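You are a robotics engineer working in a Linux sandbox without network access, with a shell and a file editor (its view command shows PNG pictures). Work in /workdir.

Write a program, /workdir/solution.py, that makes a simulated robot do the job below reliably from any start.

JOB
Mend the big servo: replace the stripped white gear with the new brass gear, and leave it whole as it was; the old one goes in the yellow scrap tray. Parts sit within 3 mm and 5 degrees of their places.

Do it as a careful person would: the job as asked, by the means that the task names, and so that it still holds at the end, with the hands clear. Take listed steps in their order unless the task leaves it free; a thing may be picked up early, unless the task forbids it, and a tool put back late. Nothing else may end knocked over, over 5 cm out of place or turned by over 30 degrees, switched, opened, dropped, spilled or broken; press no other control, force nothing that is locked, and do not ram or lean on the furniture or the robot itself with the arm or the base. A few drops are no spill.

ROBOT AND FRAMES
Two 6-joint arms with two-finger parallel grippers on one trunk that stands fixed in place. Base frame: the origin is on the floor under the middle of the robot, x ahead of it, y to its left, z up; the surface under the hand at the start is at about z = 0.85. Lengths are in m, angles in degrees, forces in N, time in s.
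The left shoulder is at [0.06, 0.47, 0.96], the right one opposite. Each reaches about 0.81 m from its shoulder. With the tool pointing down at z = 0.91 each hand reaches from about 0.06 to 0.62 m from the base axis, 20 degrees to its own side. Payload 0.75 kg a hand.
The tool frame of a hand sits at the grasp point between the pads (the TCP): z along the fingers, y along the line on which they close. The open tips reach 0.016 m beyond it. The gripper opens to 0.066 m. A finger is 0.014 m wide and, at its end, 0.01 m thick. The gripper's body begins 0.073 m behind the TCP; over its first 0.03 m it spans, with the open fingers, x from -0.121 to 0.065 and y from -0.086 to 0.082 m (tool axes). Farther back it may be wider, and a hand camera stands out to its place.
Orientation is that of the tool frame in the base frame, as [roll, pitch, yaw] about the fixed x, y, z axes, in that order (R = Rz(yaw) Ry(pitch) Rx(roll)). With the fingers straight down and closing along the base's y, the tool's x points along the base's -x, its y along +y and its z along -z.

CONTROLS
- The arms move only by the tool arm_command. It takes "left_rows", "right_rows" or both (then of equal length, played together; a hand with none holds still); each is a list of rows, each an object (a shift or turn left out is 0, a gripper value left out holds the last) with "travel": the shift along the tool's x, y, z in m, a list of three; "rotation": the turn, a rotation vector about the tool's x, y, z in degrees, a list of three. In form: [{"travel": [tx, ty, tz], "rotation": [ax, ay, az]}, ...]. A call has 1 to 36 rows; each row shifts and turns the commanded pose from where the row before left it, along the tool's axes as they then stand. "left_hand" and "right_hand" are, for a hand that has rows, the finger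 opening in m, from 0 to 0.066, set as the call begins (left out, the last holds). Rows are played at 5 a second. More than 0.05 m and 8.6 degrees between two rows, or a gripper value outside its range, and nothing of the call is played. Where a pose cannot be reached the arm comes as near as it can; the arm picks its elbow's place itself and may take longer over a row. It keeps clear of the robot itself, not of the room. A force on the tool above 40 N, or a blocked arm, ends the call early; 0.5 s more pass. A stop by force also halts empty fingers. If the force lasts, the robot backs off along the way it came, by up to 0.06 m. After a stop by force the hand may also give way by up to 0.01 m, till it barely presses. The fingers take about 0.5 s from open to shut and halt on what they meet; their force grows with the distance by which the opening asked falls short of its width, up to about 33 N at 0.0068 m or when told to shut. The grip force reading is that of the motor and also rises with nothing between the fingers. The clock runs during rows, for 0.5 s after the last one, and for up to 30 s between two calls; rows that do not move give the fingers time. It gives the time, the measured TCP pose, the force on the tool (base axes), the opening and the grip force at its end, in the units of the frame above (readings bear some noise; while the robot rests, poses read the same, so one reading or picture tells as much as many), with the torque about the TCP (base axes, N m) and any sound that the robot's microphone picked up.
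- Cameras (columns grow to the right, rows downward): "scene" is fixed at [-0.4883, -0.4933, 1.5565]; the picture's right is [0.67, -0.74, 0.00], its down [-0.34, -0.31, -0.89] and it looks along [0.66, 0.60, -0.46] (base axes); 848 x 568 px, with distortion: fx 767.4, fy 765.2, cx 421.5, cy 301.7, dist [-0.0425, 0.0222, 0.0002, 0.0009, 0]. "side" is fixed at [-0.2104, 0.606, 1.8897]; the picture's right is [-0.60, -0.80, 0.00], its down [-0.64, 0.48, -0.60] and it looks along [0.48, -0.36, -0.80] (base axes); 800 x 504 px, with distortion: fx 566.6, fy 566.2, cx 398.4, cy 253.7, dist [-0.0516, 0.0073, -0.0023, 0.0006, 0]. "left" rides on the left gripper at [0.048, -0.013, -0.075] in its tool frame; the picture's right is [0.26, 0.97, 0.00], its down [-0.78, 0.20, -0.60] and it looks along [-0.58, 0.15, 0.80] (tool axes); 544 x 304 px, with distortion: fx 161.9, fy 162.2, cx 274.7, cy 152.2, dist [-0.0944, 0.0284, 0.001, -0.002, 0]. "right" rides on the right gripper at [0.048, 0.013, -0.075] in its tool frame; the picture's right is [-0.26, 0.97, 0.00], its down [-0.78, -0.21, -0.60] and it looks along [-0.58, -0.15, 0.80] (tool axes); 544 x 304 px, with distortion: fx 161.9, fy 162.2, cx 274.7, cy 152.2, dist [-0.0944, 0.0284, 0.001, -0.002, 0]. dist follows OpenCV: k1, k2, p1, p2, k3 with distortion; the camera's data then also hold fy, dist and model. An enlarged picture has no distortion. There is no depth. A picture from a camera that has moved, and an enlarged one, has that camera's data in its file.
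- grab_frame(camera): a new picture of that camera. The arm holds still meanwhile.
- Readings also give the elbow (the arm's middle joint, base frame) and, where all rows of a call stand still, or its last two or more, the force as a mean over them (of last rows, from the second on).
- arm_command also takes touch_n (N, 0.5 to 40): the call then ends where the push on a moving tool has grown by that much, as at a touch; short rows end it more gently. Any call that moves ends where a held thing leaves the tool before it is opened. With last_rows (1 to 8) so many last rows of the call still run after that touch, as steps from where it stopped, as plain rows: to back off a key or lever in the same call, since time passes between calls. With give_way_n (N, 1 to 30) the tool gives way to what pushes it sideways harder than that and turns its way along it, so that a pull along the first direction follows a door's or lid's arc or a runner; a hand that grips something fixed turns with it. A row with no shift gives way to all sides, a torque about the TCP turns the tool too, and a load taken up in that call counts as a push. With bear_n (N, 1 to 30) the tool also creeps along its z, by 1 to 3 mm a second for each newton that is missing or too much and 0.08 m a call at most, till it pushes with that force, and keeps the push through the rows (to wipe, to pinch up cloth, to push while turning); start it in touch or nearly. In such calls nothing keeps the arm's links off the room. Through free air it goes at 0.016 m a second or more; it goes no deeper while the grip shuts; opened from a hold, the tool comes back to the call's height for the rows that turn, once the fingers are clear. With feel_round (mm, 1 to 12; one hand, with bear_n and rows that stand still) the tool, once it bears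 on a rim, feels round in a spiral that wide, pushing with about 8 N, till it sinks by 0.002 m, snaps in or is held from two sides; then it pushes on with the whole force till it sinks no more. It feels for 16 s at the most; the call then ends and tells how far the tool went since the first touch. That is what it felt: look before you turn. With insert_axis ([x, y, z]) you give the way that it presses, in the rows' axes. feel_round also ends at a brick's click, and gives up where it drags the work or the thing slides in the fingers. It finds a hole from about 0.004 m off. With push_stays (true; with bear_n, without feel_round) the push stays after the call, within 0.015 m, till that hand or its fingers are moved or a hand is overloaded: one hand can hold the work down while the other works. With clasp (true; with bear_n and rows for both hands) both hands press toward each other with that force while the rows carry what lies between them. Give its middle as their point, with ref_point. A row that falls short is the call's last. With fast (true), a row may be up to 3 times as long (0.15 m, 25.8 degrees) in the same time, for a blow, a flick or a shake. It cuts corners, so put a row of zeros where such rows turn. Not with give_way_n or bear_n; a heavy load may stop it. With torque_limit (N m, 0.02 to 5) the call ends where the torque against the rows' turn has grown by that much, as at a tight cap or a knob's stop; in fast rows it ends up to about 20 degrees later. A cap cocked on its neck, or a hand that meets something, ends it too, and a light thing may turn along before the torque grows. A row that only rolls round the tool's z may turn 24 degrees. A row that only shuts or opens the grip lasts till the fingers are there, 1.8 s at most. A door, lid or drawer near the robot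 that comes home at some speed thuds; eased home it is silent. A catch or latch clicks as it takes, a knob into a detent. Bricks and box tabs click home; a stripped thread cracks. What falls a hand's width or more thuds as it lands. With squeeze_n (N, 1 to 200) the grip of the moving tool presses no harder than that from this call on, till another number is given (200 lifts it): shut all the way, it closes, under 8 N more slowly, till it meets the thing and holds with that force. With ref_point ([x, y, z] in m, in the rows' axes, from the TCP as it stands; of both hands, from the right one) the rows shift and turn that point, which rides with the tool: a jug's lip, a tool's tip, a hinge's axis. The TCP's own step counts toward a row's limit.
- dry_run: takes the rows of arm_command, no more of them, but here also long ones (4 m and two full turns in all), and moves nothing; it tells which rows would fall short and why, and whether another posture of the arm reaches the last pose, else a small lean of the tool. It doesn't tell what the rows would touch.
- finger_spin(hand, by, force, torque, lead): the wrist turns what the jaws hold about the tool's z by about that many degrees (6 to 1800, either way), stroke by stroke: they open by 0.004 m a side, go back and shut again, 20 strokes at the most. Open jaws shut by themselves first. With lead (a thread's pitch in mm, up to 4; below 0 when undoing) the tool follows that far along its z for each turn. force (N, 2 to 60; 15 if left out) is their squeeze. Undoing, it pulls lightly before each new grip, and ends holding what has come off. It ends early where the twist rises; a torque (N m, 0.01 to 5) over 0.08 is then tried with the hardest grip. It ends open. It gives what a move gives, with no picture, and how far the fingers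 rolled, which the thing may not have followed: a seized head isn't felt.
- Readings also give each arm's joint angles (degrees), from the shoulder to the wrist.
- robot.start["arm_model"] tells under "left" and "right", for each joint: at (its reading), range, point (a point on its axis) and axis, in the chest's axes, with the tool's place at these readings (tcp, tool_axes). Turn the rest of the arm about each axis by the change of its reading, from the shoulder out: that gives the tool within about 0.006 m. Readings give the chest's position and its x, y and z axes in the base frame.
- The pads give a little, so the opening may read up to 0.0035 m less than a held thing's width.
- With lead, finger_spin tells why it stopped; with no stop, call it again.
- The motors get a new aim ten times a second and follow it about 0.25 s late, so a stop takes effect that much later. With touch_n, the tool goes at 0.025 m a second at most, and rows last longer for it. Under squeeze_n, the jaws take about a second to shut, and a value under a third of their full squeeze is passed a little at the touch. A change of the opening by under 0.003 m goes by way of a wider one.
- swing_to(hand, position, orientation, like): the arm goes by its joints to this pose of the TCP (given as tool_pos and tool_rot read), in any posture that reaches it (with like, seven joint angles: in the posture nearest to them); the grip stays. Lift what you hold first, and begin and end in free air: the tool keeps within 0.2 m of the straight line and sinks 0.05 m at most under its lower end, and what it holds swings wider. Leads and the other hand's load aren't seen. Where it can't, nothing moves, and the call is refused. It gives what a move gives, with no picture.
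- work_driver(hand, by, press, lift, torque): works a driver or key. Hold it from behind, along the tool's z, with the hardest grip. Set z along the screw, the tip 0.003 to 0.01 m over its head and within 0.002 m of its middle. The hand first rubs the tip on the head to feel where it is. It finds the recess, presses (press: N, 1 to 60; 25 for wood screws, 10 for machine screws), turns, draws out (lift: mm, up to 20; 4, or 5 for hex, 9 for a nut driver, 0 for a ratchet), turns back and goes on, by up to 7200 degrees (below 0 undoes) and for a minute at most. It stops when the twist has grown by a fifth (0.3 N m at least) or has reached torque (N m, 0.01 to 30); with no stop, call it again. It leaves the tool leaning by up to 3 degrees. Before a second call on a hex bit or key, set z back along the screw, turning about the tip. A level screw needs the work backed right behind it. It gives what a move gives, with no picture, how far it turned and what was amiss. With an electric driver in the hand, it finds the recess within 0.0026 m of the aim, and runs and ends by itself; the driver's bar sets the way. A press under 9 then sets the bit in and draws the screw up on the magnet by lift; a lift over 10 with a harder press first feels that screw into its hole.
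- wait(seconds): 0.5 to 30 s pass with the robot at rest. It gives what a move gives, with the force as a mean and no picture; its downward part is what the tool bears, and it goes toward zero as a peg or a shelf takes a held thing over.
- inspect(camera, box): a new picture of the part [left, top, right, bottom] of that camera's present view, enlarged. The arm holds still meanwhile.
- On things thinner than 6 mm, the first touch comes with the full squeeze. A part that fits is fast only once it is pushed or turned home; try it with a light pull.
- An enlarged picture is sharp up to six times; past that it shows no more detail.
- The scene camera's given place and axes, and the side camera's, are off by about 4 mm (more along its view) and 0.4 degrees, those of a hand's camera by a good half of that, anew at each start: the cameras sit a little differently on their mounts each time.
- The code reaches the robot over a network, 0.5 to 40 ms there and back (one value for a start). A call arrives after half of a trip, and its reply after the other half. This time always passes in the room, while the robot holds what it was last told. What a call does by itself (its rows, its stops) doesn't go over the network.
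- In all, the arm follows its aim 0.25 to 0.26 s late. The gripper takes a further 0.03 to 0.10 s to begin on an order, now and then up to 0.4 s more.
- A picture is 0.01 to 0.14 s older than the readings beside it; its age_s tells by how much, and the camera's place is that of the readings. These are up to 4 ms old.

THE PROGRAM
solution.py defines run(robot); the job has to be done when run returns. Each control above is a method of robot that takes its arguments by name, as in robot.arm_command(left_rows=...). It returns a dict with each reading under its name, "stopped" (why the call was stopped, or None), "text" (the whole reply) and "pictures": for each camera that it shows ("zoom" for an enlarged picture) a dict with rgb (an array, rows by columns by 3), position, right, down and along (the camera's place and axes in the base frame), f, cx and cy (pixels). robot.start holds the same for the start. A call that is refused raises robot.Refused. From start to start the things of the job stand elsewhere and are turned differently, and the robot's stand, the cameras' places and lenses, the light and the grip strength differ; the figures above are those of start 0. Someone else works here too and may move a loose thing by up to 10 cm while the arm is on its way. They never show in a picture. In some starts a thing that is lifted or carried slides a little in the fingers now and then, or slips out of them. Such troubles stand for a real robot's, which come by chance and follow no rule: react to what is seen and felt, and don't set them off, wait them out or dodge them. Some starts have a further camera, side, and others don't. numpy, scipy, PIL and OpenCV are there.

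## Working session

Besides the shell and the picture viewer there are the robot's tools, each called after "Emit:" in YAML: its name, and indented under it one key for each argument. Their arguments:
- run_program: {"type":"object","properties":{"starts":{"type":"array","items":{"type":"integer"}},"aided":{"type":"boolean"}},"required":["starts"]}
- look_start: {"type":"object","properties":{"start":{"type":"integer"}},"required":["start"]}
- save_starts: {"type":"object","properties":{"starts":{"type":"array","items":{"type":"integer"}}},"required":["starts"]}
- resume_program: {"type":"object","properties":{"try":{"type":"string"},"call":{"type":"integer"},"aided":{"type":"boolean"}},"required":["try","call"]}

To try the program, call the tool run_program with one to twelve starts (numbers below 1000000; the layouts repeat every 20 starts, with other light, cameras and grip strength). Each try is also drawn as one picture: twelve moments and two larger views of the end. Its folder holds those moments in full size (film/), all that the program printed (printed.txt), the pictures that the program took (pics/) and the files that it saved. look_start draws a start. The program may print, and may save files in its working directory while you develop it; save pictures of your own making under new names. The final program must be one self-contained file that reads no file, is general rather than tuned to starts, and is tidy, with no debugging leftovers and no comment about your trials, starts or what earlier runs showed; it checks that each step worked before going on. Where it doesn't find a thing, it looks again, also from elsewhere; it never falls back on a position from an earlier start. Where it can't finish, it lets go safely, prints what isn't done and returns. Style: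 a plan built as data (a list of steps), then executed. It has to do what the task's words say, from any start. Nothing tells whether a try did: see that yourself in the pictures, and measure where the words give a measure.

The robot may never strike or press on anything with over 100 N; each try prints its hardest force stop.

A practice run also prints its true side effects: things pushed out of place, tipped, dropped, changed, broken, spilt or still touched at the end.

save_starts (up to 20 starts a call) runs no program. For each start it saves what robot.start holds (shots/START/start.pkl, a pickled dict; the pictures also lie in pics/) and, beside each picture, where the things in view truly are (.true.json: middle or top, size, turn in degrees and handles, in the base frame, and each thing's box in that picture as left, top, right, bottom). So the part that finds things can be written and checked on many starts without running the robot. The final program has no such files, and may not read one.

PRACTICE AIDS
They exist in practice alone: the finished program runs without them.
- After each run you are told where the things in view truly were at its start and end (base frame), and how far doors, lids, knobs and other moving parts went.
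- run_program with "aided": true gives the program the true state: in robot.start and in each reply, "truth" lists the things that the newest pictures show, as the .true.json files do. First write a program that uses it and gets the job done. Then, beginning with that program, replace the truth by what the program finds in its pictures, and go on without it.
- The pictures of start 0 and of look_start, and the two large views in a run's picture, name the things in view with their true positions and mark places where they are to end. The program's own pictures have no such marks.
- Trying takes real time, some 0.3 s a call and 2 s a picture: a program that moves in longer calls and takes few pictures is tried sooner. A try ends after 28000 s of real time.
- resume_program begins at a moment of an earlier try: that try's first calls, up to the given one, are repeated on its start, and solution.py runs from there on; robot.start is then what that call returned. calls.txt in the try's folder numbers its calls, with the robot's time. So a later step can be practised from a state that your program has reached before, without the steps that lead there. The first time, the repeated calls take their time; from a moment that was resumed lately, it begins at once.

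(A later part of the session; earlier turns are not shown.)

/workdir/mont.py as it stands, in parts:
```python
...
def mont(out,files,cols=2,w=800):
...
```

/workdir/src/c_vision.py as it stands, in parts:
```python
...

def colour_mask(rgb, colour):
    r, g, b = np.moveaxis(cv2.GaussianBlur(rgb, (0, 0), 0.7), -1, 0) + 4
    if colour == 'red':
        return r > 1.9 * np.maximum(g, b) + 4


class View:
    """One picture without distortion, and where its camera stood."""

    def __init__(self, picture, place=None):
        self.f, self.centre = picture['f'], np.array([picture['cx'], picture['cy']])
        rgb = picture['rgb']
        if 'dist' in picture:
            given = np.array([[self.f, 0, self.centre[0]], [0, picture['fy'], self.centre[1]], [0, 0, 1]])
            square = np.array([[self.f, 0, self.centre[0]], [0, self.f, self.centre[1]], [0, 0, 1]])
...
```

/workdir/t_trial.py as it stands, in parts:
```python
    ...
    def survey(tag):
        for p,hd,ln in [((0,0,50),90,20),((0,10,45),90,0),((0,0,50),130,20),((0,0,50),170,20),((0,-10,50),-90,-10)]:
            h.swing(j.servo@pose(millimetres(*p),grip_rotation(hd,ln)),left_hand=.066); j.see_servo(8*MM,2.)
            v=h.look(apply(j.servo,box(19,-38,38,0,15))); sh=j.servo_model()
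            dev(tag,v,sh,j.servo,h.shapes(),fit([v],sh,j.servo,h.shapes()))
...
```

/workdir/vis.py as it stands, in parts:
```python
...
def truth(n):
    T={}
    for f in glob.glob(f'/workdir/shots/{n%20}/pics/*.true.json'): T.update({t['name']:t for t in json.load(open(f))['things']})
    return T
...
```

```bash
cd /workdir && cat src/d_arm.py src/e_hand.py
```

```text
# ---------------------------------------------------------------- moving an arm

class Linkage:
    """The six joints of one arm."""

    JOINTS = [0, 1, 3, 4, 5, 6]

    def __init__(self, model, chest):
        self.zero = np.radians(np.array(model['at'])[self.JOINTS])
        self.limits = np.radians(np.array(model['range'])[self.JOINTS])
        self.points = apply(chest, np.array(model['point'])[self.JOINTS])
        axes = np.array(model['axis'])[self.JOINTS] @ chest[:3, :3].T
        self.axes = axes / np.linalg.norm(axes, axis=1, keepdims=True)
        self.tool = chest @ pose(model['tcp'], Rotation.from_matrix(np.array(model['tool_axes']).T).as_matrix())

    def forward(self, angles):
        """The tool's pose, and how it changes with each joint."""
        T, axes, points = np.eye(4), [], []
        turns = from_rotvec(self.axes * (angles - self.zero)[:, None])
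        for axis, point, R in zip(self.axes, self.points, turns):
            axes.append(T[:3, :3] @ axis)
            points.append(apply(T, point))
            T = T @ pose(point - R @ point, R)
        T = T @ self.tool
        return T, np.vstack([np.cross(axes, T[:3, 3] - np.array(points)).T, np.array(axes).T])

    def solve(self, T, angles):
        """The joint angles, near the given ones, that bring the tool to T or closest to it."""
        for _ in range(30):
            now, J = self.forward(angles)
            error = np.concatenate([T[:3, 3] - now[:3, 3], to_rotvec(T[:3, :3] @ now[:3, :3].T)])
            if abs(error).max() < 1e-6:
                break
            step = np.linalg.solve(J.T @ J + 1e-5 * np.eye(6), J.T @ error)
            angles = angles + step * min(1.0, 0.3 / (abs(step).max() + 1e-12))
            angles = np.clip(angles, self.limits[:, 0], self.limits[:, 1])
        return angles


class Arm:
    """Moves one arm to poses as its motors read them.

    A joint only turns once its aim leads it by some slack, so that is added in the direction of travel.
    The sag that is left is learnt from where each move ends.
    """

    SLACK = np.radians([0.1, 0.7, 0.4, 0.12, 0.25, 0.15])
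    NOTICED = np.radians([0.04, 0.1, 0.15, 0.1, 0.15, 0.2])

    def __init__(self, robot, side):
        self.robot, self.side, self.heard = robot, side, []
        start = robot.start
        self.linkage = Linkage(start['arm_model'][side], pose(start['chest position'], np.array(start['chest axes']).T))
        self.note(start)
        self.aim = self.tool
        self.sag, self.ways = np.zeros(6), np.zeros(6)

    def note(self, reply):
        self.reply = reply
        self.heard += [line for line in reply['text'].split('\n') if line.startswith('heard')]
        rotation = Rotation.from_euler('xyz', reply[self.side + '_tool_rot'], degrees=True).as_matrix()
        self.tool = pose(reply[self.side + '_tool_pos'], rotation)
        self.opening = reply[self.side + '_gripper_width']
        read = np.radians(np.array(reply[self.side + '_joint angles'])[Linkage.JOINTS])
        self.angles = self.linkage.solve(self.tool, read)
        return reply

    def play(self, aims, **options):
        """Takes the aim through these poses; False if the robot stopped on the way."""
        rows = []
        for aim in aims:
            distance, angle = apart(self.aim, aim)
            count = int(max(distance / 0.045, angle / 8)) + 1
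            for target in [between(self.aim, aim, (k + 1) / count) for k in range(count)]:
                step = inverse(self.aim) @ target
                rows.append({'travel': step[:3, 3].round(7).tolist(),
                             'rotation': np.degrees(to_rotvec(step[:3, :3])).round(5).tolist()})
                self.aim = target
        for first in range(0, len(rows), 36):
            reply = self.note(self.robot.arm_command(**{self.side + '_rows': rows[first:first + 36]}, **options))
            if reply['stopped']:
                self.aim = self.tool
                return False
        return True

    def follow(self, path, learn, **options):
        """Takes the joints through these angles."""
        aims = []
        for before, angles in zip([self.angles, *path], path):
            share = np.clip(abs(angles - before) * len(path) / self.NOTICED - 0.5, 0, 1)
            self.ways += share * (np.sign(angles - before) - self.ways)
            aims.append(self.linkage.forward(angles + self.sag + self.SLACK * self.ways)[0])
        if not self.play(aims + aims[-1:], **options):
            return False
        self.sag += learn * np.clip(path[-1] - self.angles, -0.03, 0.03)
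        return True

    def move(self, goal, step=0.02, learn=0.6, **options):
        """One straight move."""
        distance, angle = apart(self.tool, goal)
        count = int(max(distance / step, angle / 6)) + 1
        path = [self.angles]
        for k in range(count):
            path.append(self.linkage.solve(between(self.tool, goal, (k + 1) / count), path[-1]))
        return self.follow(path[1:], learn, **options)

    def posture(self, goal):
        """The joint angles for a pose, with the elbow up and the wrist untwisted; None if out of reach."""
        out = goal[:2, 3] - self.linkage.points[0, :2]
        bearing = np.degrees(np.arctan2(out[1], out[0]))
        roll = wrapped(np.degrees(np.arctan2(-goal[0, 1], goal[1, 1])) - bearing)
        angles = self.linkage.solve(goal, np.radians([-bearing, 25, 70, 0, 85, np.clip(roll, -170, 170)]))
        return angles if apart(self.linkage.forward(angles)[0], goal)[0] < 1 * MM else None

    def swing(self, goal, **options):
        """A long move by the joints, which never sinks below the line between its ends."""
        end = self.posture(goal)
        if end is None:
            return False
        count = int(max(apart(self.tool, goal)[0] / 0.025, np.degrees(abs(end - self.angles).max()) / 7)) + 1
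        path = []
        for share in np.arange(1, count + 1) / count:
            angles = self.angles + share * (end - self.angles)
            T = self.linkage.forward(angles)[0]
            lack = between(self.tool, goal, share)[2, 3] - T[2, 3]
            path.append(self.linkage.solve(shifted(T, UP * lack), angles) if lack > 0 else angles)
        return self.follow(path, 0.6, **options)


# ---------------------------------------------------------------- the working hand

TIPS = pose(millimetres(3, -1.3, 16))


def grip_rotation(heading, lean):
    """Fingers down, the camera's side toward the heading, and the wrist leaning that way (or back, below 0)."""
    return turn('z', heading) @ turn('y', lean) @ np.diag([1.0, -1.0, -1.0])


class Hand:
    """The left hand, moved by its grip frame. What its camera sees corrects what the motors read."""

    def __init__(self, robot):
        self.robot, self.arm = robot, Arm(robot, 'left')
        self.camera = Camera(robot, 'left')
        self.mount = inverse(self.arm.tool) @ self.camera.place
        self.tips, self.offset, self.twist = TIPS, np.zeros(3), np.eye(3)

    @property
    def pose(self):
        T = self.arm.tool @ self.tips
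        return pose(T[:3, 3] + self.offset, self.twist @ T[:3, :3])

    @property
    def eye(self):
        return self.pose @ inverse(self.tips) @ self.mount

    def as_read(self, G):
        return pose(G[:3, 3] - self.offset, self.twist.T @ G[:3, :3]) @ inverse(self.tips)

    def correct(self, seen, true):
        """Takes up the error by which a fixed thing was seen off its place."""
        G, T = true @ inverse(seen) @ self.pose, self.arm.tool @ self.tips
        self.offset, self.twist = G[:3, 3] - T[:3, 3], G[:3, :3] @ T[:3, :3].T

    def shapes(self):
        return standing(fingers(self.arm.opening) + finger_roots(self.arm.opening), self.pose)

    def look(self, points=None, zoom=6.0):
        self.camera.place = self.eye
        return self.camera.look(points, zoom)

    def move(self, G, **options):
        return self.arm.move(self.as_read(G), **options)

    def reach(self, G, within=1.0 * MM, tries=4, **options):
        """Moves, and corrects until the hand is there; height may be off three times as far."""
        for _ in range(tries):
            self.move(G, **options)
            miss = G[:3, 3] - self.pose[:3, 3]
            if length(miss[:2]) < within and abs(miss[2]) < 3 * within and apart(G, self.pose)[1] < 1:
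                return True
        return False

    def swing(self, G, **options):
        return self.arm.swing(self.as_read(G), **options)

    def open_to(self, opening, rows=3):
        self.arm.play([self.arm.aim] * rows, left_hand=opening)
```

```bash
cd /workdir && cat src/g_job.py devtools.py t.py t_trial.py
```

```text
# ---------------------------------------------------------------- the job

class Trouble(Exception):
    """A step did not work out."""


class Part:
    """A loose part: its model, its seat on the servo and how it is gripped there."""

    def __init__(self, name, shapes, seat, entry, pinch, heading, lean, width):
        self.name, self.shapes, self.seat = name, shapes, pose(millimetres(*seat))
        self.entry, self.pinch, self.width = entry * MM, millimetres(*pinch), width * MM
        self.heading, self.lean = heading, lean
        self.where, self.pose, self.in_hand = 'servo', None, None


class Job:
    def __init__(self, robot):
        self.robot, self.hand = robot, Hand(robot)
        self.servo = None
        self.horn = Part('horn', HORN, (*SHAFT, 26.5), 8, (0, 0, 7), -90, -10, 31)
        self.cover = Part('cover', COVER, (0, 0, 0), 12, (0, -12, 12), -90, -10, 37.5)
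        self.white = Part('white gear', WHITE, (*PIN, 0.3), 19, (0, 0, 7), 90, 20, 25)
        self.brass = Part('brass gear', BRASS, (*PIN, 0.3), 19, (0, 0, 7), 90, 20, 26)
        self.brass.where = 'bench'
        self.parts = [self.horn, self.cover, self.white, self.brass]

    # ---- looking

    def calibrate(self):
        hand = self.hand
        shapes = fingers(hand.arm.opening)
        view = hand.look(corners_of(shapes, hand.pose), 2)
        found = locate(view, shapes, hand.pose, [], 8 * MM, (0.1, 0.1, 0.1), 0.8)
        dev('fingers', view, shapes, hand.pose, [], found)
        hand.tips = hand.tips @ inverse(hand.pose) @ found.T

    def servo_model(self):
        shapes = list(MOUNT)
        if self.cover.where != 'servo':
            shapes += WORKS
        if self.horn.where != 'servo':
            shapes += OUTPUT_SHAFT
        for part in self.parts:
            if part.where == 'servo' and (part in (self.horn, self.cover) or self.cover.where != 'servo'):
                shapes += [Shape(s.name, s.placed(part.seat)) if part in (self.white, self.brass) else s.moved(part.seat)
                           for s in part.shapes if s.name not in ('hole', 'bore')]
        return shapes

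    def held_shapes(self):
        return [pair for part in self.parts if part.where == 'hand'
                for pair in standing(part.shapes, self.hand.pose @ part.in_hand)]

    def see_servo(self, within=3 * MM, turn_sd=1.0):
        """Looks at the servo and corrects the hand's pose by it."""
        hand, shapes = self.hand, self.servo_model()
        end = np.sign(apply(inverse(self.servo), hand.eye[:3, 3])[1] + 10 * MM)
        view = hand.look(apply(self.servo, np.concatenate([box(36, 0, 56 * end, -44), box(19, -30 * end, 0, 0, 30)])), 3)
        others = hand.shapes() + self.held_shapes()
        found = locate(view, shapes, self.servo, others, within, np.full(3, turn_sd), 0.8)
        dev('servo', view, shapes, self.servo, others, found)
        hand.correct(found.T, self.servo)
        return view

    def see_part(self, part, T, within=3 * MM, turn_sd=(3, 3, 5)):
        hand = self.hand
        corners = corners_of(part.shapes, T)
        view = hand.look(np.concatenate([corners + within, corners - within]))
        others = hand.shapes()
        if part in (self.brass, self.white):
            tries = [locate(view, part.shapes, T @ pose(rotation=turn('z', a)), others, within, turn_sd, 0.0) for a in (0, 4, -4)]
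            found = max(tries, key=lambda f: f.support * f.count)
        else:
            found = locate(view, part.shapes, T, others, within, turn_sd, 0.7)
        dev(part.name, view, part.shapes, T, others, found)
        return found

    def see_held(self, part):
        found = self.see_part(part, self.hand.pose @ part.in_hand)
        part.in_hand = inverse(self.hand.pose) @ found.T; self.last = found.support

    def offset(self, part):
        """Where the held part stands against its seat."""
        return inverse(self.servo @ part.seat) @ self.hand.pose @ part.in_hand

    # ---- moving

    def rise(self, height):
        hand = self.hand
        lack = self.servo[2, 3] + height - hand.pose[2, 3]
        if lack > 2 * MM:
            hand.move(shifted(hand.pose, UP * lack))

    def take_off(self, part):
        hand = self.hand
        T = self.servo @ part.seat
        G = T @ pose(part.pinch, grip_rotation(part.heading, part.lean))
        opening = part.width + 16 * MM
        hand.swing(shifted(G, UP * 0.04), left_hand=opening)
        self.see_servo(8 * MM, 2.0)
        hand.reach(shifted(G, UP * 0.015), 1.5 * MM)
        self.see_servo()
        hand.reach(G, 0.6 * MM, 6)
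        self.see_servo()
        hand.reach(G, 0.6 * MM, 3) if apart(G, hand.pose)[0] > 1.5 * MM else None
        hand.open_to(0, 4)
        part.where, part.in_hand = 'hand', inverse(hand.pose) @ T
        say('gripped', part.name, hand.arm.opening, desc(inverse(G) @ hand.pose))
        self.see_servo(); self.see_held(part); say('  seated offset', desc(self.offset(part)))
        G = hand.pose
        for height in np.arange(3 * MM, part.entry + 8 * MM, 3 * MM):
            hand.move(shifted(G, UP * height), learn=0.4)
            say('  pull', desc(self.offset(part)), hand.arm.reply['left_wrist_force'], hand.arm.heard); hand.arm.heard.clear()
        self.see_servo(); self.see_held(part); say('  lifted offset', desc(self.offset(part)))
        self.rise(36 * MM + 12 * MM + part.pinch[2])

    def set_down(self, part, T):
        hand = self.hand
        G = T @ inverse(part.in_hand)
        hand.swing(pose([*G[:2, 3], hand.pose[2, 3]], G[:3, :3]))
        hand.reach(shifted(G, UP * 0.012), 2 * MM)
        hand.move(shifted(G, -UP * 0.003), step=0.005, learn=0)
        say('set down', desc(inverse(T) @ hand.pose @ part.in_hand))
        hand.open_to(part.width + 14 * MM)
        part.where, part.pose = 'bench', T
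        hand.move(shifted(hand.pose, UP * 0.02), step=0.007)
        self.rise(55 * MM)

    def pick_up(self, part, heading):
        hand = self.hand
        R = grip_rotation(heading, part.lean)
        grip = lambda: pose(apply(part.pose, part.pinch), R if part is not self.cover else part.pose[:3, :3] @ grip_rotation(part.heading, part.lean))
        hand.swing(pose([*grip()[:2, 3], self.servo[2, 3] + 55 * MM], R), left_hand=part.width + 18 * MM)
        for height, within in ((0.045, 12 * MM), (0.015, 5 * MM)):
            hand.reach(shifted(grip(), UP * height), 2 * MM)
            part.pose = self.see_part(part, part.pose, within, (2, 2, 10)).T
            say('  seen', part.name, desc(inverse(self.servo) @ part.pose))
        hand.reach(grip(), 0.7 * MM, 6)
        hand.open_to(0, 4)
        part.where, part.in_hand = 'hand', inverse(hand.pose) @ part.pose
        say('picked', part.name, hand.arm.opening, desc(part.in_hand))
        hand.move(shifted(hand.pose, UP * 0.02), step=0.007)
        self.see_held(part); say('  in hand', desc(part.in_hand))
        self.rise(36 * MM + 12 * MM + part.pinch[2])

    def put_on(self, part):
        hand = self.hand
        seat = self.servo @ part.seat
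        if part is self.brass:
            wanted = self.servo @ pose(rotation=grip_rotation(part.heading, part.lean)) @ part.in_hand
            part.seat = part.seat @ pose(rotation=turn('z', yaw_of(inverse(seat) @ wanted)))
            seat = self.servo @ part.seat
        at = lambda height: shifted(seat, UP * height) @ inverse(part.in_hand)
        hand.swing(pose([*at(0)[:2, 3], hand.pose[2, 3]], at(0)[:3, :3]))
        self.see_servo(8 * MM, 2.0); self.see_held(part)
        hand.reach(at(hand.pose[2, 3] - at(0)[2, 3]), 1.5 * MM)
        hand.reach(at(part.entry + 5 * MM), 0.7 * MM)
        self.see_servo(); self.see_held(part)
        hand.reach(at(part.entry + 3 * MM), 0.4 * MM, 6)
        height, stuck = part.entry + 3 * MM, 0
        for step in range(25):
            before = self.offset(part)[2, 3]
            hand.move(at(before - 2.5 * MM), learn=0.5)
            self.see_servo(); self.see_held(part)
            say('  down', desc(self.offset(part)), hand.arm.reply['left_wrist_force'], hand.arm.heard); hand.arm.heard.clear()
            stuck = stuck + 1 if self.offset(part)[2, 3] > before - 0.5 * MM else 0
            if stuck >= 5:
                break
        hand.open_to(part.width + 14 * MM)
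        part.where = 'servo'
        say('  let go', hand.arm.heard, desc(inverse(seat) @ hand.pose @ part.in_hand))
        hand.move(shifted(hand.pose, UP * 0.02), step=0.007)
        self.see_servo(); say('  stands', desc(inverse(seat) @ self.see_part(part, seat).T))
        self.rise(60 * MM)


import pickle as _pickle
np.set_printoptions(precision=2,suppress=True,linewidth=200,sign=' ',floatmode='fixed')
_n=[0]; _log=open("log.txt","a")
def desc(T): return f"{T[:3,3]*1000} {np.degrees(to_rotvec(T[:3,:3]))}"
def say(*a): print(*a,file=_log,flush=True)
def dev(tag,view,shapes,T,others,found):
    _n[0]+=1
    pack=lambda s:(s.name,s.pieces,s.tone,s.weight)
    with open('fits.pkl','ab') as f:
        _pickle.dump(dict(n=_n[0],tag=tag,rgb=view.rgb.astype(np.uint8),f=view.f,centre=view.centre,place=view.place,shapes=[pack(s) for s in shapes],prior=T,others=[(pack(s),U) for s,U in others],T=found.T,support=found.support,count=found.count,shares=found.shares),f)
    say(f'    #{_n[0]} {tag} {found.support:.2f} n{found.count} e{found.error:.2f} d',desc(inverse(T)@found.T))
def spot_servo(j,cam):
    view=cam.look(); shapes=j.servo_model(); level=.85-BENCH+.040
    body=[box(19,-38,38,24,-40)]
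    def guesses(view,horn):
        Ts=[pose(horn,turn('z',y))@pose(-millimetres(*SHAFT,40)) for y in range(0,360,10)]
        sc=np.array([view.tone('blue')[view.mask([apply(T,body[0])])].mean() if view.shows(view.project(T[:3,3])) else -99 for T in Ts])
        return sorted([(s,k,Ts[k]) for k,s in enumerate(sc) if s>=sc[k-1] and s>=sc[(k+1)%36]],key=lambda a:-a[0])
    horns=[p for p in view.patches(colour_mask(view.rgb,'red'),level,.014,.045) if .15<p[0]<.7 and abs(p[1])<.6]
    horns.sort(key=lambda p:-guesses(view,p)[0][0])
    for k,horn in enumerate(horns):
        near=cam.look(horn+np.array([[x,y,z] for x in (-.06,.06) for y in (-.06,.06) for z in (0,-.085)]))
        for s,_,T in guesses(near,horn)[:2]:
            f=locate(near,shapes,T,[],8*MM,np.array([.4,.4,6]),.7); dev('far servo',near,shapes,T,[],f)
            if f.good(.65): return f.T,k
    return None,None
def run(robot):
    T={t['name']:t for t in robot.start['truth']}; true=pose(np.array(T['black gear cover']['centre'])-[0,0,.012])
    j=Job(robot); h=j.hand; b=Arm(robot,'right'); out=[]
    b.move(pose([0.3,-0.47,1.16],b.tool[:3,:3]))
    for name in ('side','scene'):
        if name in robot.start['pictures']:
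            cam=Camera(robot,name); S,k=spot_servo(j,cam); print(name,k,desc(inverse(true)@S) if S is not None else None)
            if S is not None: j.servo=pose(S[:3,3],turn('z',yaw_of(S)))
    h.move(pose([*h.pose[:2,3],1.14],h.pose[:3,:3]))
    c=j.servo[:3,3]; o=c[:2]-[.06,.47]; head=np.degrees(np.arctan2(-o[1],-o[0]))
    first=True
    for p,hd,ln in [((-70,40,170),head,10),((-90,110,170),180,10),((-90,110,170),215,10),((-100,-20,150),170,15),((-90,-40,130),head,25)]:
        for extra in (0,10,20):
            G=pose(c+millimetres(*p),grip_rotation(hd,ln+extra)); q=h.arm.posture(h.as_read(G))
            if q is not None and q[2]>.5: break
        ok=h.swing(G)
        if first: j.calibrate()
        shapes=j.servo_model(); v=h.look(corners_of(shapes,j.servo)+np.array([[[.02,.02,0]],[[-.02,-.02,0]]])*(1 if first else .3)); f=locate(v,shapes,j.servo,h.shapes(),.03 if first else .012,np.full(3,4. if first else 2.),.8); dev('servo',v,shapes,j.servo,h.shapes(),f)
        if f.good(.7): h.correct(f.T,j.servo)
        first=False
        w=h.look(); out.append(dict(rgb=w.rgb.astype(np.uint8),f=w.f,cx=w.centre[0],cy=w.centre[1],place=w.place,G=h.pose,op=h.arm.opening,ok=ok,sup=f.support))
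    for name in ('side','scene'):
        if name in robot.start['pictures']:
            w=Camera(robot,name).look(); out.append(dict(rgb=w.rgb.astype(np.uint8),f=w.f,cx=w.centre[0],cy=w.centre[1],place=w.place))
    _pickle.dump(dict(views=out,servo=j.servo,truth=T),open('survey.pkl','wb')); print([(d['ok'],round(d['sup'],2)) for d in out[:5]])
def run(robot):
    T={t['name']:t for t in robot.start['truth']}
    cov=np.array(T['black gear cover']['centre']); br=np.array(T['new brass gear']['centre']); tray=np.array(T['scrap tray']['top'])
    j=Job(robot); h=j.hand; b=Arm(robot,'right')
    b.move(pose([0.3,-0.45,1.16],b.tool[:3,:3]))
    j.servo=pose(cov-[0,0,.012])
    h.move(pose([*h.pose[:2,3],1.13],h.pose[:3,:3]))
    h.swing(pose(cov+[0,-0.01,0.11],grip_rotation(-90,-20)))
    j.calibrate(); j.see_servo(.02,4.)
    j.take_off(j.horn); j.set_down(j.horn,j.servo@pose(millimetres(80,-50,-50)))
    j.take_off(j.cover); j.set_down(j.cover,j.servo@pose(millimetres(82,25,-50)))
    def survey(tag):
        for p,hd,ln in [((0,0,50),90,20),((0,10,45),90,0),((0,0,50),130,20),((0,0,50),170,20),((0,-10,50),-90,-10)]:
            h.swing(j.servo@pose(millimetres(*p),grip_rotation(hd,ln)),left_hand=.066); j.see_servo(8*MM,2.)
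            v=h.look(apply(j.servo,box(19,-38,38,0,15))); sh=j.servo_model()
            dev(tag,v,sh,j.servo,h.shapes(),fit([v],sh,j.servo,h.shapes()))
    j.take_off(j.white)
    out=tray[:2]-[.06,.47]; head=np.degrees(np.arctan2(-out[1],-out[0]))
    for lean in range(20,60,5):
        R=grip_rotation(head,lean); q=h.arm.posture(h.as_read(pose(tray+[0,0,.09],R)))
        if q is not None and q[2]>.55: break
    h.swing(pose(tray+[0,0,.09],R)); h.reach(pose(tray+[0,0,.025],R),.002); h.move(pose(tray+[0,0,.009],R),step=.005,learn=0); h.open_to(.036); j.white.where='tray'
    h.move(pose(tray+[0,0,.1],R))
    j.brass.pose=pose(br-[0,0,.008]); out=br[:2]-[.06,.47]
    j.pick_up(j.brass,np.degrees(np.arctan2(-out[1],-out[0])))
    part=j.brass; seat=j.servo@part.seat
    wanted = j.servo @ pose(rotation=grip_rotation(part.heading, part.lean)) @ part.in_hand
    part.seat = part.seat @ pose(rotation=turn('z', yaw_of(inverse(seat) @ wanted))); seat=j.servo@part.seat
    at=lambda x,y,z: shifted(seat,millimetres(x,y,z))@inverse(part.in_hand)
    def see(tag):
        j.see_servo(); j.see_held(part); T=h.pose@part.in_hand
        o=(T[:3,3]-seat[:3,3])*1000
        say('@',tag,o,np.degrees(to_rotvec(T[:3,:3]@seat[:3,:3].T)),h.arm.reply['left_wrist_force'],h.arm.heard); h.arm.heard.clear(); return o
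    h.swing(at(0,6,48)); j.see_servo(8*MM,2.); see('above')
    h.reach(at(0,6,32),1.5*MM); h.reach(at(0,4,23),1*MM); see('beside')
    for dx,dy in [(0,0),(.8,0),(-.8,0),(0,.8),(0,-.8),(1.5,0),(0,1.5),(-1.5,0),(0,-1.5)]:
        h.reach(at(dx,dy,21.5),.35*MM,8); o=see(f'TRIAL {dx} {dy}'); stuck=0
        for k in range(16):
            h.move(at(dx if o[2]>15 else 0,dy if o[2]>15 else 0,o[2]-2),learn=.5); n=see('  down')
            stuck=stuck+1 if n[2]>o[2]-.5 else 0; o=n
            if j.last<.6: return
            if stuck>=3 or (o[2]<12 and (dx,dy)!=(0,0)): break
        for k in range(12):
            if (h.pose@part.in_hand)[2,3]-seat[2,3]>.0205: break
            h.move(at(o[0],o[1],((h.pose@part.in_hand)[2,3]-seat[2,3])*1000+3),learn=.4)
        see('  up')
```

```bash
cd /workdir && cat cv1.py vis.py mont.py; ls runs | tail -20; ls runs/021_start6
```

```text
from vis import *
from scipy.ndimage import binary_fill_holes
def bare(view,S):
    rgb=cv2.GaussianBlur(view.rgb,(0,0),1.0)+3; w=np.log(rgb[...,0]/rgb[...,2])
    a=np.arange(24)*np.pi/12; ring=view.project(apply(S,np.stack([.06*np.cos(a),.08*np.sin(a),0*a+BENCH],1))); ring=ring[view.shows(ring)]
    ref=np.percentile(view.pick(w,ring),70); br=np.percentile(view.pick(rgb[...,0],ring),70)
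    m=(w>.55*ref)&(rgb[...,0]>.35*br)
    m=cv2.morphologyEx(m.astype(np.uint8),cv2.MORPH_OPEN,np.ones((3,3)))|view.mask([apply(S,box(22,-52,52,-50,-20)),apply(S,box(20,-40,40,-50,44))],2)
    m=cv2.morphologyEx(m,cv2.MORPH_CLOSE,np.ones((3,3)))
    n,l=cv2.connectedComponents(m); keep=np.isin(l,[k for k in view.pick(l,ring) if k]); return binary_fill_holes(keep),ref
rows=[]
for n in (6,9,14,16):
    D=pickle.load(open(f'runs/021_start{n}/survey.pkl','rb')); S=D['servo']; V=[View(d,d['place']) for d in D['views']]
    M=[bare(v,S) for v in V]; print([round(float(r),2) for _,r in M]); DT=[cv2.distanceTransform(np.pad(m,1).astype(np.uint8),cv2.DIST_L2,3)[1:-1,1:-1] for m,_ in M]
    for k in (1,3,5,6): rows.append((V[k].rgb*(.45+.55*M[k][0][...,None])+[0,0,60]*~M[k][0][...,None]).clip(0,255).astype(np.uint8))
    for z in (20,80,140,200):
        gy,gx=np.meshgrid(np.arange(300,-380,-2.5),np.arange(250,-135,-2.5)); P=apply(S,np.stack([gx,gy,0*gx+z],-1)*MM); c=np.zeros(gx.shape)
        for v,dt in zip(V[:5],DT):
            px=v.project(P); dep=(P-v.place[:3,3])@v.place[:3,2]; c=np.maximum(c,v.pick(dt,px)*v.shows(px)*dep/v.f)
        im=np.repeat(np.clip(c*1000*6,0,255)[...,None],3,-1).astype(np.uint8); im[(c==0)]=[90,0,0]
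        im[(gx%100==0)|(gy%100==0)]=[0,120,0]; im[(gx==0)&(abs(gy)<40)]=[0,0,255]; rows.append(cv2.resize(im,None,fx=2,fy=2,interpolation=0))
mont('v/a.png',rows,4,450)
import pickle,glob,json,sys,os
for f in sorted(glob.glob('/workdir/src/*.py')): exec(open(f).read())
from mont import mont
np.set_printoptions(precision=2,suppress=True,linewidth=200,sign=' ',floatmode='fixed')
def desc(T): return f"{T[:3,3]*1000} {np.degrees(to_rotvec(T[:3,:3]))}"
def truth(n):
    T={}
    for f in glob.glob(f'/workdir/shots/{n%20}/pics/*.true.json'): T.update({t['name']:t for t in json.load(open(f))['things']})
    return T
def fits(run):
    out=[]
    with open(sorted(glob.glob(f'/workdir/runs/{run}*/fits.pkl'))[-1],'rb') as f:
        while True:
            try: d=pickle.load(f)
            except EOFError: return {d['n']:d for d in out}
            d['view']=View(dict(rgb=d['rgb'],f=d['f'],cx=d['centre'][0],cy=d['centre'][1]),d['place']); out.append(d)
def unpack(d):
    known={s.name:s.seen_where for s in WORKS+fingers(.05)}
    return [Shape(*s,known.get(s[0])) for s in d['shapes']],[(Shape(*s),U) for s,U in d['others']]
def draw(view,shapes,T,others=(),k=2,im=None,label=''):
    if im is None: im=cv2.resize(view.rgb.astype(np.uint8),None,fx=k,fy=k,interpolation=cv2.INTER_CUBIC)
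    P=lambda p:tuple(np.round(((p+.5)*k-.5)*16).astype(int))
    for s in shapes:
        if s.tone: continue
        h=cv2.convexHull(np.clip(view.project(np.concatenate(s.placed(T))),-3000,3000).astype(np.float32))[:,0]
        if s.name!='case':
            for a,b in zip(h,np.roll(h,-1,0)): cv2.line(im,P(a),P(b),(255,0,255),1,cv2.LINE_AA,4)
    for o in outlines([view],shapes,T,others):
        o.search(2)
        for p,f,t in zip(o.pixels,o.found,o.trust):
            cv2.circle(im,P(p),20,(0,255,0) if t>.2 and length(p-f)<1.2 else (255,255,0),-1,cv2.LINE_AA,4)
    cv2.putText(im,label,(8,30),0,1,(0,255,255),2)
    return im
def show(run,ns,cols=3,w=600):
    F=fits(run); ims=[]
    for n in ns:
        d=F[n]; sh,ot=unpack(d); ims.append(draw(d['view'],sh,d['T'],ot,label=f"{n} {d['tag']} {d['support']:.2f}"))
    mont('/workdir/v/a.png',ims,cols,w)
def bundle(items,build,P,free,iters=(5,3,2,2),verbose=True):
    """items: dict(view,T,key,block); build(P,key)->shapes. joint fit of poses and dims"""
    for reach in iters:
        A=np.zeros((len(free),len(free)));b=np.zeros(len(free));tot=[];cache={}
        for it in items:
            if it['key'] not in cache: cache[it['key']]=build(P,it['key']),[build({**P,k:P[k]+.02},it['key']) for k in free]
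            sh,alts=cache[it['key']]; bl=it.get('block',())
            it['fit']=F=fit([it['view']],sh,it['T'],bl,reaches=(reach,),turn_sd=it.get('turn_sd',(5,5,5)),shift_sd=it.get('shift_sd',.01),prior=it.get('prior')); it['T']=T=F.T; v=it['view']
            Js=[];gs=[];ws=[]
            for o in outlines([v],sh,T,bl):
                o.search(reach); i=[s is o.shape for s in sh].index(True)
                V=np.concatenate(o.shape.pieces); px=v.project(apply(T,o.points))
                cols=[];segs=[];off=0
                for pc in o.shape.pieces:
                    h=cv2.convexHull(v.project(apply(T,pc)).astype(np.float32),returnPoints=False)[:,0]+off; off+=len(pc)
                    segs.append(np.stack([h,np.roll(h,-1)],1))
                segs=np.concatenate(segs); a=V[segs[:,0]];d=V[segs[:,1]]-a
                t=np.clip(np.einsum('psk,sk->ps',o.points[:,None]-a,d)/((d*d).sum(1)+1e-18),0,1)
                j=np.argmin(np.linalg.norm(o.points[:,None]-a-t[...,None]*d,axis=-1),1); t=t[np.arange(len(j)),j][:,None]
                for al in alts:
                    D=np.concatenate(al[i].pieces)-V; dp=D[segs[j,0]]*(1-t)+D[segs[j,1]]*t
                    cols.append(((v.project(apply(T,o.points+dp))-px)*o.normals).sum(1)/.02)
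                for e in np.eye(6)*1e-5:
                    T2=pose(T[:3,3]+e[:3],from_rotvec(e[3:])@T[:3,:3]); cols.append(((v.project(apply(T2,o.points))-px)*o.normals).sum(1)/1e-5)
                g=((o.found-px)*o.normals).sum(1); Js.append(np.array(cols).T); gs.append(g); ws.append(o.trust*o.shape.weight/(1+(g/(reach*.4))**2)**2)
            if not Js: continue
            J=np.concatenate(Js);g=np.concatenate(gs);w=np.concatenate(ws); n=len(free)
            H=J.T@(J*w[:,None]); r=J.T@(w*g); K=np.r_[[1/it.get('shift_sd',.03)**2]*3,1/np.radians(it.get('turn_sd',(5,5,5)))**2]; Hpp=H[n:,n:]+np.diag(K)
            if it.get('prior') is not None: U=it['prior']; r[n:]-=K*np.r_[T[:3,3]-U[:3,3],to_rotvec(T[:3,:3]@U[:3,:3].T)]
            A+=H[:n,:n]-H[:n,n:]@np.linalg.solve(Hpp,H[n:,:n]); b+=r[:n]-H[:n,n:]@np.linalg.solve(Hpp,r[n:]); tot.append((F.support,F.error))
        d=np.linalg.solve(A+np.eye(len(free))*.5,b)
        for k,x in zip(free,d): P[k]+=x
        if verbose: print(reach,np.mean(tot,0),{k:round(float(P[k]),2) for k in free})
    return P
import sys
from PIL import Image, ImageDraw
import os
def mont(out,files,cols=2,w=800):
    ims=[]
    for f in files:
        im=Image.open(f).convert('RGB') if isinstance(f,str) else Image.fromarray(f)
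        im=im.resize((w,int(im.height*w/im.width)),Image.LANCZOS)
        if isinstance(f,str): ImageDraw.Draw(im).text((3,3),'/'.join(f.split('/')[-3:]),fill=(0,255,0))
        ims.append(im)
    h=max(i.height for i in ims); rows=(len(ims)+cols-1)//cols
    M=Image.new('RGB',(w*cols,h*rows))
    for k,im in enumerate(ims): M.paste(im,((k%cols)*w,(k//cols)*h))
    M.save(out)
if __name__=='__main__':
    mont(sys.argv[1],sys.argv[4:],int(sys.argv[2]),int(sys.argv[3]))
012_start13
012_start16
012_start18
012_start4
012_start7
012_start9
013_start9
014_start9
015_start4
015_start7
015_start9
016_start13
017_start1
018_start1
019_start1
020_start1
021_start14
021_start16
021_start6
021_start9
calls.txt
film
film.png
fits.pkl
log.txt
pics
printed.txt
solution.py
survey.pkl
```

View /workdir/start0/pics/000_scene.png

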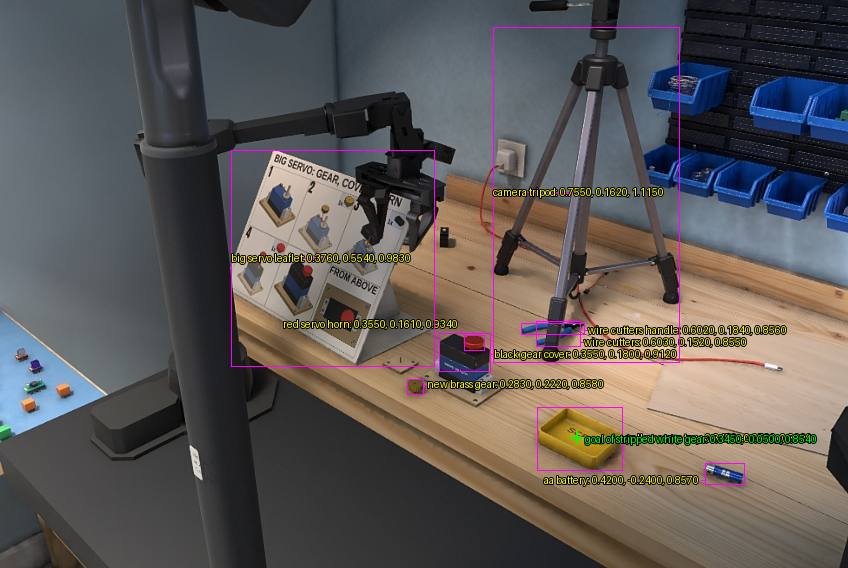

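View /workdir/start0/pics/000_side.png

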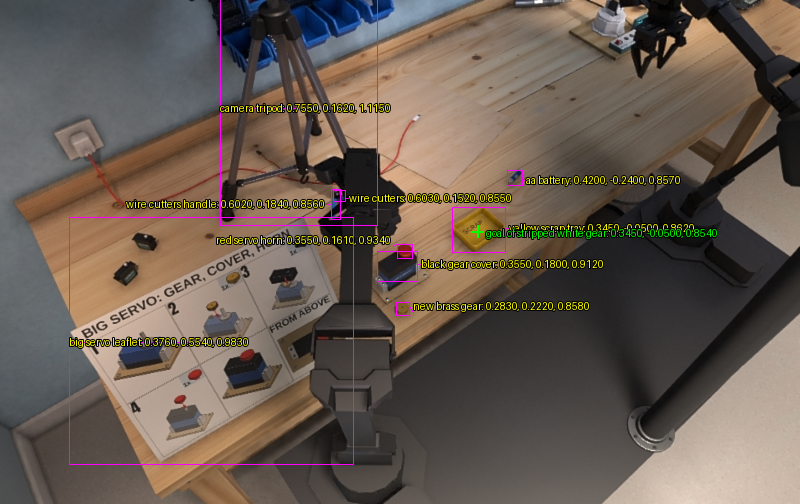

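```bash
cd /workdir && cat > /tmp/s.py <<'E'
import sys; sys.path.insert(0,'/workdir')
from vis import *
rows=[]
for n in (6,9,14,16):
    D=pickle.load(open(f'runs/021_start{n}/survey.pkl','rb'))
    rows+= [D['views'][k]['rgb'] for k in (1,3,4)]
mont('v/a.png',rows,3,544)
E
python3 /tmp/s.py; cat runs/021_start6/printed.txt | head -30; cat runs/021_start6/calls.txt | head -30
```

```text
side 0 [-4.26  4.80  0.73] [ 0.31  0.15  0.26]
scene None None
[(True, 0.98), (True, 0.9), (True, 0.88), (True, 0.98), (True, 0.98)]
1 1.0 s arm_command
2 1.0 s inspect
3 1.1 s inspect
4 1.8 s inspect
5 1.9 s inspect
6 7.3 s inspect
7 12.3 s inspect
8 18.5 s arm_command
9 20.7 s arm_command
10 20.7 s inspect
11 20.9 s inspect
12 21.3 s inspect
13 23.2 s arm_command
14 23.2 s inspect
15 23.6 s inspect
16 25.6 s arm_command
17 25.7 s inspect
18 26.1 s inspect
19 28.1 s arm_command
20 28.1 s inspect
21 28.6 s inspect
22 30.5 s arm_command
23 30.6 s inspect
24 30.9 s inspect
25 30.9 s inspect
26 31.0 s inspect
```

View /workdir/v/a.png

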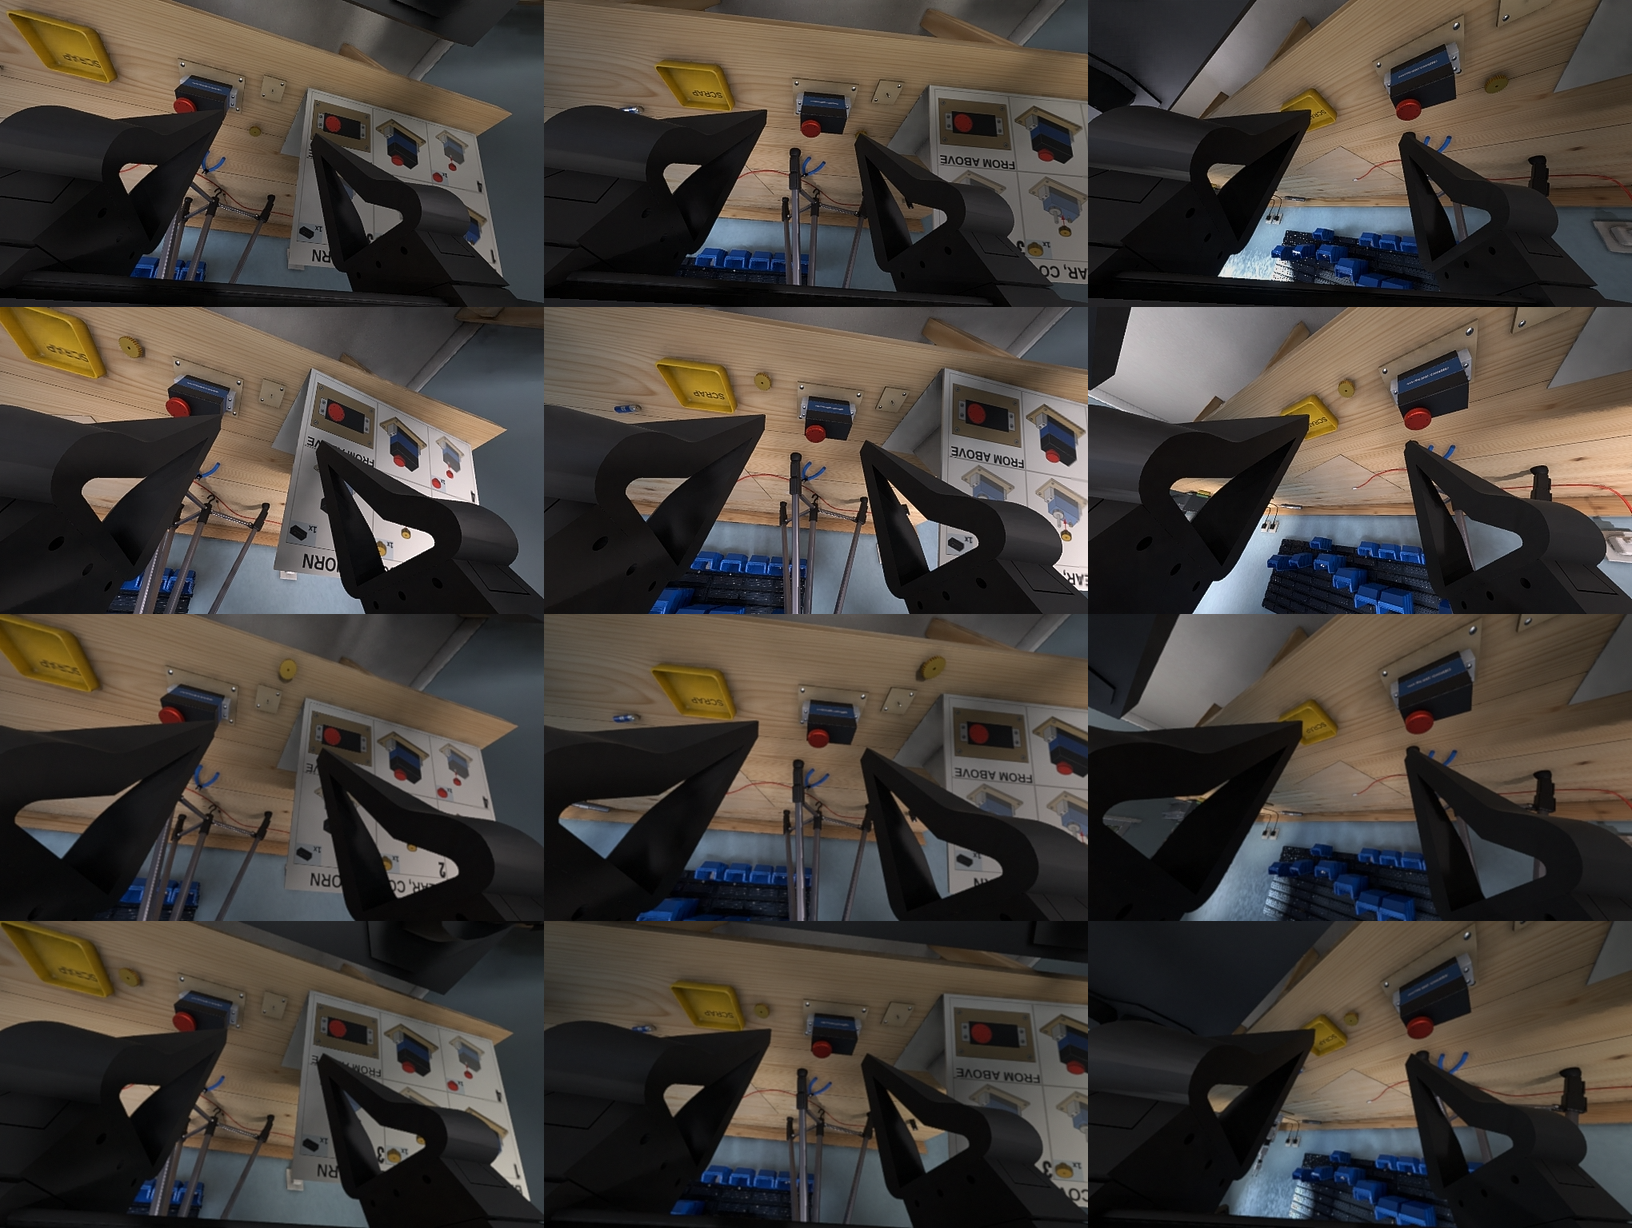

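```bash
cd /workdir && python3 - <<'E'
import re
s=open('src/c_vision.py').read()
a=s.index('def colour_mask'); b=s.index('class View')
s=s[:a]+'''def colour_mask(rgb, colour):
    """The pixels of that colour, judged against the wood that fills most of a wide picture."""
    smooth = cv2.GaussianBlur(rgb, (0, 0), 0.7) + 4
    warm = smooth[(smooth[..., 0] > 1.15 * smooth[..., 2]) & (smooth[..., 0] > smooth[..., 1])]
    r, g, b = np.moveaxis(smooth / np.median(warm if len(warm) else smooth[0], axis=0), -1, 0)
    return {'wood': (r > 0.83 * b) & (r > 0.35),
            'red': (r > 1.6 * g) & (r > 1.3 * b),
            'yellow': (g > 1.28 * b) & (g > 0.85 * r),
            'white': (r < 0.83 * b) & (b > 0.8),
            'black': (r < 0.83 * b) & (r < 0.5)}[colour]


'''+s[b:]
open('src/c_vision.py','w').write(s)
E
cat > /tmp/s.py <<'E'
import sys; sys.path.insert(0,'/workdir')
from vis import *
rows=[]
for n in (6,9,14,16):
    D=pickle.load(open(f'runs/021_start{n}/survey.pkl','rb'))
    for k in (1,3,-1):
        v=View(D['views'][k],D['views'][k]['place']); im=v.rgb*.6
        for c,col in (('wood',(90,60,0)),('red',(255,0,255)),('yellow',(0,255,0)),('white',(0,160,160)),('black',(0,0,90))):
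            m=colour_mask(v.rgb,c); im[m]=im[m]*.6+col
        rows.append(im.clip(0,255).astype(np.uint8))
mont('v/a.png',rows,3,544)
E
python3 /tmp/s.py; python3 - <<'E'
import sys; sys.path.insert(0,'/workdir')
from vis import *
for n in range(20):
    T=truth(n); c=np.array(T['black gear cover']['centre']); print(n,c[:2],round(np.hypot(c[0]-.06,c[1]-.47),3),end=' | ')
print(truth(0).keys()); print([t for k,t in truth(0).items() if 'tray' in k])
E
```

```text
0 [ 0.35  0.18] 0.414 | 1 [ 0.30  0.08] 0.461 | 2 [ 0.35  0.08] 0.489 | 3 [ 0.41  0.08] 0.521 | 4 [ 0.35  0.23] 0.38 | 5 [ 0.46  0.23] 0.462 | 6 [ 0.35  0.18] 0.414 | 7 [ 0.41  0.08] 0.521 | 8 [ 0.35  0.08] 0.489 | 9 [ 0.46  0.08] 0.555 | 10 [ 0.35  0.13] 0.45 | 11 [ 0.41  0.18] 0.451 | 12 [ 0.35  0.13] 0.45 | 13 [ 0.46  0.08] 0.555 | 14 [ 0.41  0.13] 0.484 | 15 [ 0.41  0.08] 0.521 | 16 [ 0.30  0.18] 0.38 | 17 [ 0.41  0.08] 0.521 | 18 [ 0.35  0.18] 0.414 | 19 [ 0.35  0.08] 0.489 | dict_keys(['new brass gear', 'black gear cover', 'red servo horn', 'scrap tray', 'big servo leaflet', 'wire cutters handle', 'wire cutters', 'aa battery', 'camera tripod', 'yellow scrap tray'])
[{'name': 'scrap tray', 'top': [0.345, -0.05, 0.854], 'size': [0.094, 0.074], 'yaw': -90.0}, {'name': 'yellow scrap tray', 'centre': [0.345, -0.05, 0.862], 'size': [0.1, 0.08, 0.025], 'yaw': -90.0, 'tilt': 0, 'foot_top_z': [0.85, 0.875], 'box': [-109, -79, 108, 67]}]
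```

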